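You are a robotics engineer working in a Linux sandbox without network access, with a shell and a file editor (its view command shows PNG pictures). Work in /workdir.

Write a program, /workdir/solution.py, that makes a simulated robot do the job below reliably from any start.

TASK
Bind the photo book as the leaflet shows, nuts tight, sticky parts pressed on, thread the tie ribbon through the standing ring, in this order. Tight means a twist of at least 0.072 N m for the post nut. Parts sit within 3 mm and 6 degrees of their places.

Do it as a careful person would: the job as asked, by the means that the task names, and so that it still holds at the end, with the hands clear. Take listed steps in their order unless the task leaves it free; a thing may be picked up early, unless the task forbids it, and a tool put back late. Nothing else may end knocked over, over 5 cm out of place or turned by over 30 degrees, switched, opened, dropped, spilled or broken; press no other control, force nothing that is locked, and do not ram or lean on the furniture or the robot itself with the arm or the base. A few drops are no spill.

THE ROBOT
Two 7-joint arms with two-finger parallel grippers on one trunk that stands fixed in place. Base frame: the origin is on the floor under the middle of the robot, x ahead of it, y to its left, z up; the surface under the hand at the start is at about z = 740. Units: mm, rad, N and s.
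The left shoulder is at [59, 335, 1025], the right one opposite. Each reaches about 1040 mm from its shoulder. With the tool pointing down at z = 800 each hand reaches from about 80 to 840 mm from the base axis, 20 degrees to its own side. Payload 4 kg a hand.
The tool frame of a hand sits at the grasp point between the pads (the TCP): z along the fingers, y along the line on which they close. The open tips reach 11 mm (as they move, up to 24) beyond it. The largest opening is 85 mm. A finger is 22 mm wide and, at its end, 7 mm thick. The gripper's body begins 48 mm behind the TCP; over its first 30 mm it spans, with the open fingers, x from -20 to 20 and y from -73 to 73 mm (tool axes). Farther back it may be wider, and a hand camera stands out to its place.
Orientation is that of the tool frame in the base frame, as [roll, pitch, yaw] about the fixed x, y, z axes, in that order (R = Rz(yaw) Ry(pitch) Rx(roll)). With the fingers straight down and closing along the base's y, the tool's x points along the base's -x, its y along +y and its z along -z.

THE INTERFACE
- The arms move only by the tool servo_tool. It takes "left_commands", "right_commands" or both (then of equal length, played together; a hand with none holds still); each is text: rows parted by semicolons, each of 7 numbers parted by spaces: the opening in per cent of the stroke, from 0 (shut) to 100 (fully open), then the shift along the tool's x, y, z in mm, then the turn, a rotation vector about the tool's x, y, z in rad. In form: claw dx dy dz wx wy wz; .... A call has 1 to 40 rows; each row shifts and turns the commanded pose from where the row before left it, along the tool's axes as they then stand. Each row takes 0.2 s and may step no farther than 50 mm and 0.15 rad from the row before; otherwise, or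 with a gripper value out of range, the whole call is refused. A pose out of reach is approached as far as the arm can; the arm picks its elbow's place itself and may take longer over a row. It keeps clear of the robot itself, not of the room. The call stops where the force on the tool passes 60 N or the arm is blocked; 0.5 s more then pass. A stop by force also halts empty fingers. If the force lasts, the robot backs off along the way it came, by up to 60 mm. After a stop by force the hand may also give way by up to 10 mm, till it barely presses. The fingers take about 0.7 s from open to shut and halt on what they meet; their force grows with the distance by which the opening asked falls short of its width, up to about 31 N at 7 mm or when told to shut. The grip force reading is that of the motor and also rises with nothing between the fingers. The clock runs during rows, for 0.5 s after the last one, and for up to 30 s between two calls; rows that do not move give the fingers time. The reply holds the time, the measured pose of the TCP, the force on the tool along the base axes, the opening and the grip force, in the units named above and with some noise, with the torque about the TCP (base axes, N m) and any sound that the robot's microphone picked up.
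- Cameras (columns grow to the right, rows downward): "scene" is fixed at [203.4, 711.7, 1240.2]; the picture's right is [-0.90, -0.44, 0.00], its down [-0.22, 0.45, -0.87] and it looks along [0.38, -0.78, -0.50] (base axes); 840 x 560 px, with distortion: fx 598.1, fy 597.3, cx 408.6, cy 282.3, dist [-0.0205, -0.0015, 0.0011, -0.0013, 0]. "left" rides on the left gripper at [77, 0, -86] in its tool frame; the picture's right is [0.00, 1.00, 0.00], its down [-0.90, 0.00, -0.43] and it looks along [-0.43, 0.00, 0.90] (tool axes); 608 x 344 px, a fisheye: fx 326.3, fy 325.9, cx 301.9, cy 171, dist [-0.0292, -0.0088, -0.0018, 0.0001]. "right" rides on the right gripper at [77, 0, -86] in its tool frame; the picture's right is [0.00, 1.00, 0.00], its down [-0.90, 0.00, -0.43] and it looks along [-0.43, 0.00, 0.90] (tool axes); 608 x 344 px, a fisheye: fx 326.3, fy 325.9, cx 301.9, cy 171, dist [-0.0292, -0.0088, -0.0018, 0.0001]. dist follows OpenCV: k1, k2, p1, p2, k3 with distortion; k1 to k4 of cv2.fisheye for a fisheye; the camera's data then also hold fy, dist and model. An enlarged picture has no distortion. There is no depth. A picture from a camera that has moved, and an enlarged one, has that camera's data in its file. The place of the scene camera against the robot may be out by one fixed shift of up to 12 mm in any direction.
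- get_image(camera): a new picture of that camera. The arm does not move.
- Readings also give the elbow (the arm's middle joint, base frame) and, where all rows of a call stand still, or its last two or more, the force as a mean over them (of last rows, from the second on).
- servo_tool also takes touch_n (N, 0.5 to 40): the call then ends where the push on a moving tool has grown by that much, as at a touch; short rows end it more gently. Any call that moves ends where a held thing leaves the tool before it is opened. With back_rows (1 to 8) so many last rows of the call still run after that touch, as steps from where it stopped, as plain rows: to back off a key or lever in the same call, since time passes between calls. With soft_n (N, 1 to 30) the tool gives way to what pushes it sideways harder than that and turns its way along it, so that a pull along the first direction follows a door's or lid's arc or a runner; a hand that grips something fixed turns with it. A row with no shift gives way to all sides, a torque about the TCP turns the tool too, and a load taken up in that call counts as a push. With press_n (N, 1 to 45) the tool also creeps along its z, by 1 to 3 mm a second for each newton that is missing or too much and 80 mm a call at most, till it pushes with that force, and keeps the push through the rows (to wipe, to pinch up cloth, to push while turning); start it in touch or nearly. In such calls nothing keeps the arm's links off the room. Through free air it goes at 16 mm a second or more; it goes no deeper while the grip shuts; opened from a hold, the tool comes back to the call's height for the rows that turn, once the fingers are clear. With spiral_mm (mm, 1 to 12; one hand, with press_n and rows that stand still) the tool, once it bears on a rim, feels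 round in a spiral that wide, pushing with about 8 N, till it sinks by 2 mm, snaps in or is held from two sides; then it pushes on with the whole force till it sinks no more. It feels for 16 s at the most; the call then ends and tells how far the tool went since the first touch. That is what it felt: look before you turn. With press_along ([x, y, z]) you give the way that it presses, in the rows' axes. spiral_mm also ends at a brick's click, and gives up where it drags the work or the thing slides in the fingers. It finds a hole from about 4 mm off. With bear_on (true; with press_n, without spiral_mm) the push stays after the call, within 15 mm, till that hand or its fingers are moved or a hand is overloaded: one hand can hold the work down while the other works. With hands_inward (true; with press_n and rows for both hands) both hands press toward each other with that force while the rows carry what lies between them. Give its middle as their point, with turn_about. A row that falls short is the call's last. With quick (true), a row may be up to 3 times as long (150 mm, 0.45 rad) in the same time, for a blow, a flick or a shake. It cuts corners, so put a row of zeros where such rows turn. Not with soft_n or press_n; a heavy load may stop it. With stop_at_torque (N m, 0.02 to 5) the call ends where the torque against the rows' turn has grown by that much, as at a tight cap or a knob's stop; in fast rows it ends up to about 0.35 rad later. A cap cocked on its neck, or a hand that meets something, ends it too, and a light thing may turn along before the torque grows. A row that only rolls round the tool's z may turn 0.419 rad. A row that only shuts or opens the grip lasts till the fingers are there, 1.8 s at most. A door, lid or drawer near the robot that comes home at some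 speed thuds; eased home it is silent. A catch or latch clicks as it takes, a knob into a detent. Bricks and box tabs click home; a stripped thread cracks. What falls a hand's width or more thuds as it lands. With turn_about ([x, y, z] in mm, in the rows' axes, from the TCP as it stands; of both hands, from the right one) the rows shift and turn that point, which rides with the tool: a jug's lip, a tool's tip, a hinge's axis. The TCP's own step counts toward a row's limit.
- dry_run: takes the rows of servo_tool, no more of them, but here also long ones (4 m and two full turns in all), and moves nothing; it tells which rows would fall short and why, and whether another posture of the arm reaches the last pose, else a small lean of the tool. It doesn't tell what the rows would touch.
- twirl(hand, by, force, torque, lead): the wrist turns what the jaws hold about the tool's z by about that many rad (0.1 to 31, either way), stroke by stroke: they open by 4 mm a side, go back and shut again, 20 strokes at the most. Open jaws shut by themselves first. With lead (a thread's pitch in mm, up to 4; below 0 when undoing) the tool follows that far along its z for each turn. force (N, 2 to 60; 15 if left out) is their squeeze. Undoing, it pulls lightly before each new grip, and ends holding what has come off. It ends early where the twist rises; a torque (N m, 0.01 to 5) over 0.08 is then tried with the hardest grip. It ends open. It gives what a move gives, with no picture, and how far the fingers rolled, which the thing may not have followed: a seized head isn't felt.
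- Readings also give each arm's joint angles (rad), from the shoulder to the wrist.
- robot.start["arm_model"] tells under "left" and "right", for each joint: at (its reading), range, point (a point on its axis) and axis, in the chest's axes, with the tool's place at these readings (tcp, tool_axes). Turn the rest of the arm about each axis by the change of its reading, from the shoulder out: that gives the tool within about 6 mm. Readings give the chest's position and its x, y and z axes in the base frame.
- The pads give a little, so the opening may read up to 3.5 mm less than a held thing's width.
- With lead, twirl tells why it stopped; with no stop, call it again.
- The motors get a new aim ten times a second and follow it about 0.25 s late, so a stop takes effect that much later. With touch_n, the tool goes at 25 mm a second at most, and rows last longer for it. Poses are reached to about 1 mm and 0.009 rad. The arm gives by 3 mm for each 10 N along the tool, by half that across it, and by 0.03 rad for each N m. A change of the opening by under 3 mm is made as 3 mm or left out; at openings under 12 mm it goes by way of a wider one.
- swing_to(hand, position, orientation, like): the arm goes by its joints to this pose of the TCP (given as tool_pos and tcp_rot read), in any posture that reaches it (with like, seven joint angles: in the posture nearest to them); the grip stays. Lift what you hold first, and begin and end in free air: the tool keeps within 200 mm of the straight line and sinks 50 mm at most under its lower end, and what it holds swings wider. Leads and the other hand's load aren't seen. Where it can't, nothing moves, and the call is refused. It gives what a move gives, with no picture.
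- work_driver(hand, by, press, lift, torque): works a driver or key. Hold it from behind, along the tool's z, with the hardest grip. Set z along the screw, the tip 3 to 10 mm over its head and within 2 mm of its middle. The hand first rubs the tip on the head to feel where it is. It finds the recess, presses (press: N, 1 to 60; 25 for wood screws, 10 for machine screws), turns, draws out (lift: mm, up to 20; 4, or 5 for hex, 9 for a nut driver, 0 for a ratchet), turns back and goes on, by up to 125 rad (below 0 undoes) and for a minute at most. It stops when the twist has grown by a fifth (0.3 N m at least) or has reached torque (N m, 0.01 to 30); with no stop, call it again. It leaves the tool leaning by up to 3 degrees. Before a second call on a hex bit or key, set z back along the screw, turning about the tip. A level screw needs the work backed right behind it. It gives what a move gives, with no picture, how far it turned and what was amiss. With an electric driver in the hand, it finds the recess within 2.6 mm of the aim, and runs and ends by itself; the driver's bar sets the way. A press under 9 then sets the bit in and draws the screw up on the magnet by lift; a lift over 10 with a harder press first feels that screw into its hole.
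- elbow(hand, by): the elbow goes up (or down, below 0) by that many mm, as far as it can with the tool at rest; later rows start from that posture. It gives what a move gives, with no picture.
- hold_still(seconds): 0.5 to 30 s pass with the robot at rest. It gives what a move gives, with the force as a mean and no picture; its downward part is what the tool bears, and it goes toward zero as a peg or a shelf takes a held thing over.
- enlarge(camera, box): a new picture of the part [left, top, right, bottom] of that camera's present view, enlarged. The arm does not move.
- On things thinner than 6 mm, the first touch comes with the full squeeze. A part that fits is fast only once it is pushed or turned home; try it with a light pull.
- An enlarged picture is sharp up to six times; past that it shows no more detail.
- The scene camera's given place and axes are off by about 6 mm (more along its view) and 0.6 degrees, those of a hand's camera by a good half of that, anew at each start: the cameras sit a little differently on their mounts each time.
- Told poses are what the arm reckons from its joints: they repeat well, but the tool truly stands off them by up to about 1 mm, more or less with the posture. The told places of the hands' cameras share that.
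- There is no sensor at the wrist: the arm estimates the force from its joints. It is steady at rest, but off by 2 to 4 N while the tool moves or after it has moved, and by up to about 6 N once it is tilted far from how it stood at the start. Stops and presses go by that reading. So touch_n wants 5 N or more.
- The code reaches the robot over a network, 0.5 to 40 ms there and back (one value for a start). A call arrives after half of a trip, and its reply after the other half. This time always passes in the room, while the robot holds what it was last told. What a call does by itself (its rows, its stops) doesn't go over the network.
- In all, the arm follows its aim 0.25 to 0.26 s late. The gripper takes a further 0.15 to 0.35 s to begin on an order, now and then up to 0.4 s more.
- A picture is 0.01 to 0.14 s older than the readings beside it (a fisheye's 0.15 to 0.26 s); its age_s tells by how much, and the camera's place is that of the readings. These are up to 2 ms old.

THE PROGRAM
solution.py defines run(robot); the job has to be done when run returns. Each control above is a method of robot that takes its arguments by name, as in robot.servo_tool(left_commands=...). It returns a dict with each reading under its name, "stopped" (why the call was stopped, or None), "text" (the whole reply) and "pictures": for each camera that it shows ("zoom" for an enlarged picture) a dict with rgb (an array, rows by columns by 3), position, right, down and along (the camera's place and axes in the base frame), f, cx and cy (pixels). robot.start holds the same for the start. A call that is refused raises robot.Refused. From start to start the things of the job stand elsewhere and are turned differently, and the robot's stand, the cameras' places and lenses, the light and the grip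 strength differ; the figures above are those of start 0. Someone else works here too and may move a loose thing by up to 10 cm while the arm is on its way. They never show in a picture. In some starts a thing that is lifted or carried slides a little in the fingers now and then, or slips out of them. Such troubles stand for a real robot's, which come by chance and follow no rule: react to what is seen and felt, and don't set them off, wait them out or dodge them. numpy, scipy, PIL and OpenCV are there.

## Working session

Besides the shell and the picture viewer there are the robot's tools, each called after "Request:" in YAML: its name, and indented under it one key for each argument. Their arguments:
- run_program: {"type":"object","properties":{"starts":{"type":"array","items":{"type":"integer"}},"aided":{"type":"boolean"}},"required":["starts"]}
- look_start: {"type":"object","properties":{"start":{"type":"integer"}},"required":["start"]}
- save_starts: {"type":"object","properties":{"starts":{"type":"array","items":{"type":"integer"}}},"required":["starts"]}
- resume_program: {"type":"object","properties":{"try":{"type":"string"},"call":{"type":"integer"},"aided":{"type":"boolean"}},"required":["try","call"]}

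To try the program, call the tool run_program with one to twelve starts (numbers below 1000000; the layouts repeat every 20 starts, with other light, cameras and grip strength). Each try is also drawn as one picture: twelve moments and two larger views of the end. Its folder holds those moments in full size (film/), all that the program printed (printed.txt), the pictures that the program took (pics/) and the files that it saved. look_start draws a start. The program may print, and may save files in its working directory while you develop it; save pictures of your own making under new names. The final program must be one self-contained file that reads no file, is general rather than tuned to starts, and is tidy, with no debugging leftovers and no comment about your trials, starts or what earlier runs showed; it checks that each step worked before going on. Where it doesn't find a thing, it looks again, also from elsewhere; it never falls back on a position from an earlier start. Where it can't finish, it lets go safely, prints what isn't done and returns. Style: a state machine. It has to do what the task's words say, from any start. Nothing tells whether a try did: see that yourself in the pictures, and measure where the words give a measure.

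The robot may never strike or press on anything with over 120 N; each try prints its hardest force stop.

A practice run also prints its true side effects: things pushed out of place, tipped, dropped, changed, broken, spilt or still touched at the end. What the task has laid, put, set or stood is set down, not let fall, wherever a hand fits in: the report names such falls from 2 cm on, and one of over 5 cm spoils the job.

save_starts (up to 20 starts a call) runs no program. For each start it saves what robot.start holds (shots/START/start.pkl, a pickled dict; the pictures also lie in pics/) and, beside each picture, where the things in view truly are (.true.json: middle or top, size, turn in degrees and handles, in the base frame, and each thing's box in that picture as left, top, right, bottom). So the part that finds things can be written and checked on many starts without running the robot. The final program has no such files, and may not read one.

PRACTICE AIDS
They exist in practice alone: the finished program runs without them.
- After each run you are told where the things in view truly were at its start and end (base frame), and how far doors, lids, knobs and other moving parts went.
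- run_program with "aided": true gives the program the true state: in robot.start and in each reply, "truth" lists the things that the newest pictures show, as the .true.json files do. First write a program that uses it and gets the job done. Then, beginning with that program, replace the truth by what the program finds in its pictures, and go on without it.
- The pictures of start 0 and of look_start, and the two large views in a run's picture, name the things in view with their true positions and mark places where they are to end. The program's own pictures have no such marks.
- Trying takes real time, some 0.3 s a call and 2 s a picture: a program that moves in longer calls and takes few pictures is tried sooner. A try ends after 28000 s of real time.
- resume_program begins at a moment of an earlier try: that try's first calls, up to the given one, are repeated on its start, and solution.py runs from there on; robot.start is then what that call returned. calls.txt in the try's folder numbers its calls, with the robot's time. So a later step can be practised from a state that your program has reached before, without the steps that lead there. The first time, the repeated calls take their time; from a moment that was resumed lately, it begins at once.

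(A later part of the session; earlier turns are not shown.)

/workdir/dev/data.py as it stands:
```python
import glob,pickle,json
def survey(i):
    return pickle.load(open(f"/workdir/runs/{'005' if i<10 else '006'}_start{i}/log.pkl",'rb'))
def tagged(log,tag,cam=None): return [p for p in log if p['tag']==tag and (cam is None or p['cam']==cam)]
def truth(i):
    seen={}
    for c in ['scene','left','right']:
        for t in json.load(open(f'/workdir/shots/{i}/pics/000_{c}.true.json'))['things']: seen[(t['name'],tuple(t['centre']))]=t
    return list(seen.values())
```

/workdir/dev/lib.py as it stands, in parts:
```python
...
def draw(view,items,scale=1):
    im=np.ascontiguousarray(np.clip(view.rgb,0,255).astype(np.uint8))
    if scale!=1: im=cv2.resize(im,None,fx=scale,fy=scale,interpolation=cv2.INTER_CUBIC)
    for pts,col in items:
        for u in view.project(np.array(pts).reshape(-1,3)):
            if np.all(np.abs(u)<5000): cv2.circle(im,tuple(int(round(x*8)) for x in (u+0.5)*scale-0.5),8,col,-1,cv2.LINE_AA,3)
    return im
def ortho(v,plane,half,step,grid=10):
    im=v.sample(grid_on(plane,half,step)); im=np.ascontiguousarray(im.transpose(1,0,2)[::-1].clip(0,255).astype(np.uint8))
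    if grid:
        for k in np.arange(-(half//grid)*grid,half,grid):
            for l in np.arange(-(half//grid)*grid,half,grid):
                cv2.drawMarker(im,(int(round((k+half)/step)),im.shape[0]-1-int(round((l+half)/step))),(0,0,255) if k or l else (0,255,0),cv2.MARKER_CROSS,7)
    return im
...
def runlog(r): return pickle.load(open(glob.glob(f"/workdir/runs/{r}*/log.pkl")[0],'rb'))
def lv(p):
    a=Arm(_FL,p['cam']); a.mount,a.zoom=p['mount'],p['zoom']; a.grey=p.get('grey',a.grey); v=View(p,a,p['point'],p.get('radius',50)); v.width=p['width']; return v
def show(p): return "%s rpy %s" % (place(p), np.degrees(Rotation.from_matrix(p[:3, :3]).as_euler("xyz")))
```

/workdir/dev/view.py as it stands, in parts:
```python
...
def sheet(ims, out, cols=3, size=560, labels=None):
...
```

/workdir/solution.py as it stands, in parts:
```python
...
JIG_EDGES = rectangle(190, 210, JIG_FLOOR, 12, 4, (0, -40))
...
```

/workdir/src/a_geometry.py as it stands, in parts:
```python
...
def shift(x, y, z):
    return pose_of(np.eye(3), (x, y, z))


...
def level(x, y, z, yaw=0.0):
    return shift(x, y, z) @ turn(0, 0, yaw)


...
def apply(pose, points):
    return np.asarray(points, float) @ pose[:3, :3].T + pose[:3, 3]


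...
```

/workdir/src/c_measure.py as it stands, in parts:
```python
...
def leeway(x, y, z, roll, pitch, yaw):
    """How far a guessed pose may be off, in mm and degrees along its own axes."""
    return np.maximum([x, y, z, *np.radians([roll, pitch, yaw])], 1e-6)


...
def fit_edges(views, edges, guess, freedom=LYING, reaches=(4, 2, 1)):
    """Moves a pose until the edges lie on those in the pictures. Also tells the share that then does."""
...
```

View /workdir/tmp/a.png

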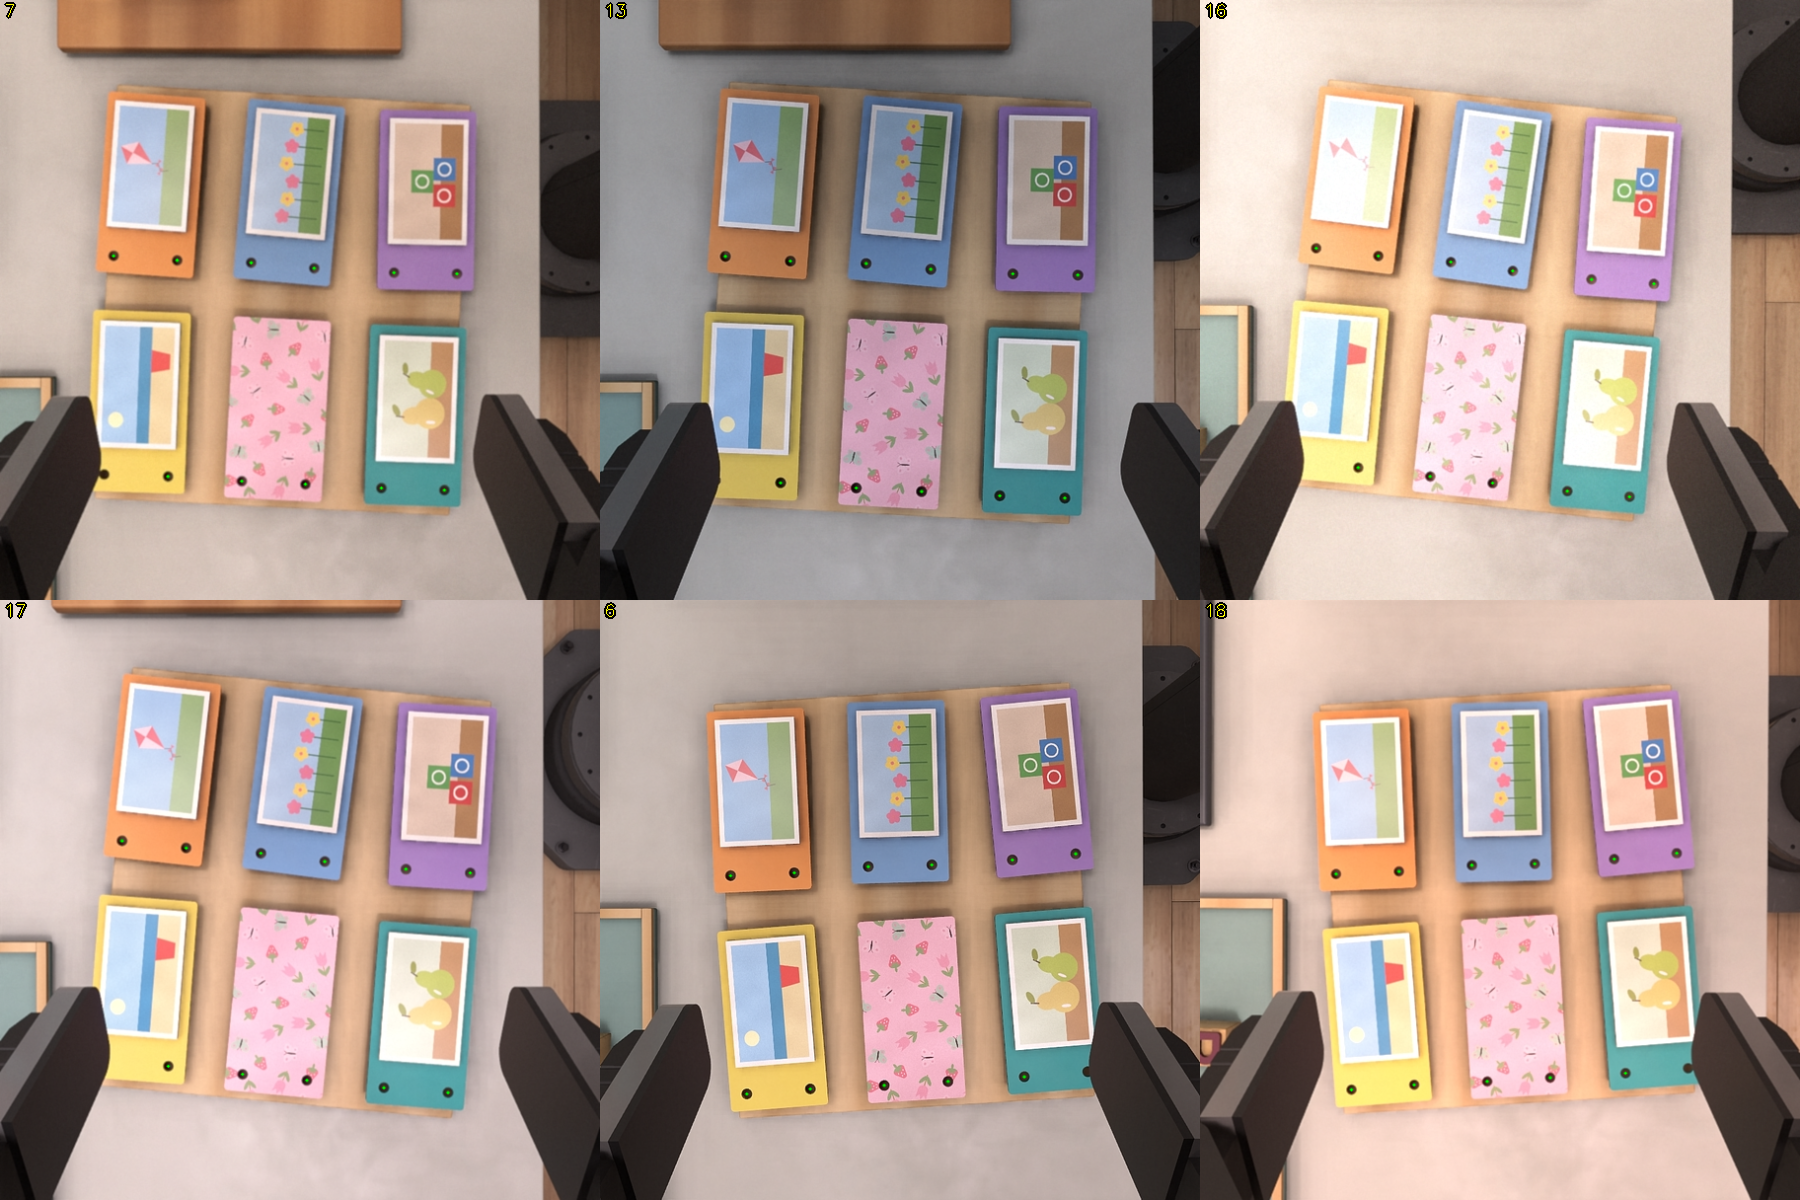

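```bash
cd /workdir; sed -n '/^@dev/,$p' runs/017_start5/solution.py | head -50 | cut -c1-330; head -50 runs/017_start5/out.txt | cut -c1-200
```

```text
@dev
def run(robot):
    link = Link(robot); L, R = Arm(link, "left"), Arm(link, "right")
    T = {t["name"]: t for t in robot.start["truth"]}
    tp = lambda n: level(*T[n]["centre"][:2], RACK, math.radians(T[n]["yaw"]))
    for a in (R, L): link.call("swing_to", hand=a.side, position=[470, a.sign * 260, 1050], orientation=[math.pi, 0, math.pi], like=[-0.5, 0.5, -1.1, 1.45, 0.45, 1.45, 2.55])
    CL = np.array(T["blue photo page"]["centre"]) + [0, 65, 0]; CR = np.array(T["heart sticker"]["centre"]) + [83, 0, 0]
    survey(L, CL); L.travel(level(400, 330, 1000, 1.57) @ FINGERS_DOWN); survey(R, CR)
    jig = level(*((CL + CR)[:2] / 2 + [83, 0]), JIG_HEIGHT, -math.pi / 2)
    v = over(R, apply(jig, (0, -40, JIG_FLOOR)), 150, -math.pi / 2, 300)
    jig, s = fit_edges([v], JIG_EDGES, jig, leeway(30,30,0,0,0,10), (30, 15, 6, 3, 1.5)); print("jig", show(jig), s)
    v = over(R, place(tp("green cover tag")), 50, -math.pi / 2)
    p, s = fit_edges([v], GLUE_TAG_EDGES, tp("green cover tag")); print("tag", show(p), s)
    hold = take(R, p, (-20, 0, 0), 40, False, squeeze=4)
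    hold = inhand(R, hold, GLUE_TAG_EDGES, (0, 0, 0), 50)
    goal = jig @ shift(45, 0, -1.35) @ inverse(hold)
    R.travel(raised(goal, 25), 860); R.wait(); inhand(R, hold, GLUE_TAG_EDGES, (0, 0, 0), 50)
    [R.go(raised(goal, h), pace=5) for h in (12, 8, 5, 3.5)]; state(R, "release"); R.jaws(46); R.go(raised(R.pose, 40), pace=10)
    v = over(R, apply(jig, (20, 0, 0)), 70, -math.pi / 2)
    p, s = fit_edges([v], GLUE_TAG_EDGES, jig @ shift(45, 0, -1.5)); print("tag in jig", show(inverse(jig) @ p), s)
    v = over(R, place(tp("back cover")), 70, -math.pi / 2)
    p, s = fit_edges([v], COVER_EDGES, tp("back cover")); print("cover", show(p), s)
    hold = take(R, p, (-44, 0, 15), 43, True, below=0)
    hold = inhand(R, hold, COVER_EDGES, (0, 0, 0), 70, free=leeway(2,1,1,0.3,1,3))
    goal = jig @ inverse(hold)
    R.travel(raised(goal, 25), 870); R.wait(); inhand(R, hold, COVER_EDGES, (0, 0, 0), 70)
    [R.go(raised(goal, h), pace=5) for h in (16, 13, 10)]; R.go(raised(goal, -5), pace=2, touch_n=5); state(R, "down"); inhand(R, hold, COVER_EDGES, (0, 0, 0), 70)
    R.jaws(55); R.go(raised(R.pose, 50), pace=10)
    v = over(R, apply(jig, (10, 0, 0)), 75, -math.pi / 2)
    p, s = fit_edges([v], COVER_EDGES, jig); print("cover in jig", show(inverse(jig) @ p), s)

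    press(R, apply(jig, (30, 0, 3)), -math.pi / 2, 25); R.opening = 85
    books = {}
    for a in (R, L):
        v = over(a, apply(jig, (-30, 0, 0)), 75, a.sign * math.pi / 2)
        p, s = fit_edges([v], COVER_EDGES, jig, leeway(3, 3, 2, 1, 1, 2)); print("cover in jig", a.side, show(p), s); books[a] = posts(v, p, 3)
        rest(a)
    spacers = [t for t in robot.start["truth"] if t["name"] == "spacer strip"]
    for k, n in enumerate(["blue photo page", "yellow photo page", "purple photo page", "orange photo page", "teal photo page", "front cover"]):
        print("=====", n)
        books[L] = stack(L, tp(n), PAGE_EDGES, -40, True, books[L], 0, 3 + 5 * k); rest(L)
        if k < 5:
            t = spacers[k]
            books[R] = stack(R, level(*t["centre"][:2], RACK, math.radians(t["yaw"])), SPACER_EDGES, 0, False, books[R], -44, 5.5 + 5 * k); rest(R)
    over(L, apply(jig, (0, 0, 30)), 75, math.pi / 2)
    P = apply(jig, (-35, -29, 20)); L.travel(L.viewpoint(P, 230, 0, math.radians(8)), 900); L.wait(); L.look(P, 30); L.look(P + [0, -50, 0], 40); rest(L)
    print(repr(jig.round(5).tolist()), [b.round(5).tolist() for b in books.values()])
(array([ 1.52, -0.03, -5.34,  0.  , -0.  , -0.01, -0.  , -0.37]), np.float64(0.12732969065013608), 66, 6)
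[[0.99996, 0.00852, -0.00072, 1.51865], [-0.00852, 0.99996, -0.0008, -0.03293], [0.00072, 0.00081, 1.0, -5.33925], [0.0, 0.0, 0.0, 1.0]] 0.996103568106594
(array([-3.51, -2.89,  6.33, -0.  , -0.  , -0.01, -0.  ,  0.22]), np.float64(0.05461546664044116), 60, 5)
[[0.99998, 0.00635, -0.00119, -3.509], [-0.00635, 0.99998, 0.00208, -2.88603], [0.00121, -0.00207, 1.0, 6.3311], [0.0, 0.0, 0.0, 1.0]] 0.9993814850345935
jig [635.05 -94.39 790.  ] rpy [  0.     0.   -89.46] 0.04
tag [ 551.95 -436.53  754.  ] rpy [  0.    -0.   -89.48] 1.0
at grip right t 72.7 [ 551.7 -416.6  773.7] F [0.7, 1.5, -0.1] w 54.5 g 0.0 None
closed right t 75.2 [ 551.7 -416.6  773.9] F [0.6, 1.4, 0.1] w 39.9 g 19.9 None
lifted right t 77.4 [ 551.1 -416.3  803.8] F [0.6, 1.5, 0.7] w 39.9 g 20.2 None
  in hand: share 0.99 [ 0.2  -0.18 -0.15] rpy [-0.39 -0.03  0.23]
  in hand: share 1.00 [ 0.02 -0.   -0.01] rpy [-0.27  0.01  0.09]
release right t 85.5 [ 635.6 -119.3  812.3] F [0.4, 1.6, -0.2] w 39.9 g 20.6 None
tag in jig [45.16  0.7  -1.5 ] rpy [ 0.   -0.    0.26] 0.9064748201438849
cover [ 552.   -281.61  754.  ] rpy [  0.    -0.   -89.47] 0.9096385542168675
at grip right t 102.9 [ 551.3 -237.6  791.1] F [-0.8, 1.3, 0.7] w 56.8 g 0.0 None
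closed right t 105.7 [ 551.  -237.6  791.3] F [1.1, 1.6, 1.0] w 42.2 g 42.4 None
lifted right t 108.1 [ 551.2 -237.6  820.9] F [0.3, 1.3, 0.6] w 42.2 g 42.0 None
  in hand: share 0.88 [ 0.56 -0.44 -0.48] rpy [-0.02 -0.04  0.18]
  in hand: share 0.90 [0.36 0.03 0.12] rpy [-0.07  0.35  0.02]
down right t 116.8 [634.9 -49.8 827.7] F [-0.2, 0.2, 2.3] w 42.2 g 42.8 stopped in row 8 (right hand): the force on the tool changed by as much as was asked; the commanded pose now lies on the row's l
  in hand: share 0.86 [1.3  0.03 0.61] rpy [-0.02 -0.41 -0.02]
cover in jig [-0.02 -0.4   0.  ] rpy [0.   0.   0.36] 0.8795180722891566
pressed right t 133.3 [ 635.5 -123.5  816.7] F [-7.9, -2.6, 25.9] w 0.0 g 33.1 None
cover in jig right [634.56 -94.72 790.97] rpy [ -0.08  -0.14 -89.46] 0.9703703703703703
  posts 0.86 [635.13 -50.68 828.63] rpy [ -0.09  -0.14 -89.46]
cover in jig left [634.63 -94.39 790.7 ] rpy [ -0.2   -0.1  -89.44] 0.9692307692307692
  posts 0.95 [635.19 -50.37 828.42] rpy [ -0.44  -0.1  -89.44]
===== blue photo page
part [539.6   82.69 754.  ] rpy [ -0.    -0.   -91.01] 0.9626168224299065
at grip left t 155.5 [539.8 122.9 770.9] F [-0.6, -0.2, 1.0] w 72.3 g 0.0 None
closed left t 157.8 [539.8 122.9 771.2] F [-0.6, -0.3, 1.2] w 58.1 g 33.5 None
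lifted left t 160.5 [539.5 123.  801.8] F [0.2, -0.3, -0.1] w 52.1 g 0.0 None
  in hand: share 0.32 [-0.66 -0.09 -0.92] rpy [ 0.17 -1.84  0.19]
  in hand: share 0.40 [ 0.44 -0.17 -0.07] rpy [ 0.23 -0.13  0.14]
  posts 0.98 [634.49 -50.31 828.53] rpy [ -0.84  -0.11 -89.92]
  err [ 0.44 -0.06 -0.26]  err [ 0.24 -0.16  0.44]  err [ 0.24 -0.26 -0.06]  err [ 0.04 -0.16  0.24]
on posts left t 171.8 [634.  -54.5 843.9] F [0.9, -1.8, 2.4] w 52.1 g 0.0 None
  in hand: share 0.26 [ 1.99  0.71 -0.61] rpy [ 0.01 -0.66 -0.15]
down left t 173.7 [633.8 -54.7 822.2] F [0.6, -0.1, 2.0] w 52.1 g 0.0 None
  lies 0.78 [0.03 0.51 0.47] rpy [-1.28 -0.11  0.53]
  posts 0.78 [635.04 -50.39 828.41] rpy [ -1.02  -0.1  -89.53]
part [ 635.07 -253.74  754.  ] rpy [  0.    -0.   -89.44] 1.0
at grip right t 191.1 [ 634.9 -253.3  771.1] F [-0.6, 0.6, 0.3] w 72.3 g 0.1 None
closed right t 193.4 [ 634.9 -253.4  771.3] F [-0.7, 0.1, 0.3] w 58.4 g 33.0 None
lifted right t 195.8 [ 635.5 -253.6  801.9] F [-0.3, 0.3, 0.9] w 58.4 g 34.0 None
  in hand: share 0.96 [ 0.62 -0.29 -0.46] rpy [-0.58 -0.53  0.24]
  in hand: share 0.98 [ 0.1  -0.   -0.12] rpy [-0.19 -0.35  0.08]
  posts 0.70 [635.81 -50.8  828.57] rpy [ -0.42  -0.14 -88.49]
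  err [-0.31 -0.18  0.03]  err [-0.51 -0.08  0.53]  err [-0.51  0.12 -0.07]  err [-0.01  0.22  0.23]
on posts right t 206.6 [635.2 -49.9 842.4] F [-0.5, 0.5, 0.7] w 58.4 g 33.3 None
```

```bash
cd /workdir; cat > tmp/t4.py <<'E'
exec(open('/workdir/dev/lib.py').read())
L=runlog('017'); print([(i,p['tag']) for i,p in enumerate(L)][10:26])
v=lv(L[12]); jig=level(635,-94,790,-math.pi/2)
jig,s=fit_edges([v],JIG_EDGES,jig,leeway(30,30,0,0,0,10),(15,6,3,1.5)); print(show(jig),s)
ims=[draw(v,[(apply(jig,JIG_EDGES[:,:3]),(0,255,0))])]
for k in (16,):
    v=lv(L[k]); ims.append(ortho(v,jig,70,0.18))
v=lv(L[12]); ims.append(ortho(v,jig,70,0.18)); ims.append(ortho(v,jig@shift(0,0,9),70,0.18))
sheet(ims,'/workdir/tmp/a.png',2,780,['']*4)
E
python tmp/t4.py
```

```text
[(10, 'survey'), (11, 'survey'), (12, 'over'), (13, 'over'), (14, 'inhand'), (15, 'inhand'), (16, 'over'), (17, 'over'), (18, 'inhand'), (19, 'inhand'), (20, 'inhand'), (21, 'over'), (22, 'over'), (23, 'over'), (24, 'over'), (25, 'inhand')]
[634.88 -94.23 790.  ] rpy [  0.     0.   -89.46] 0.69
```

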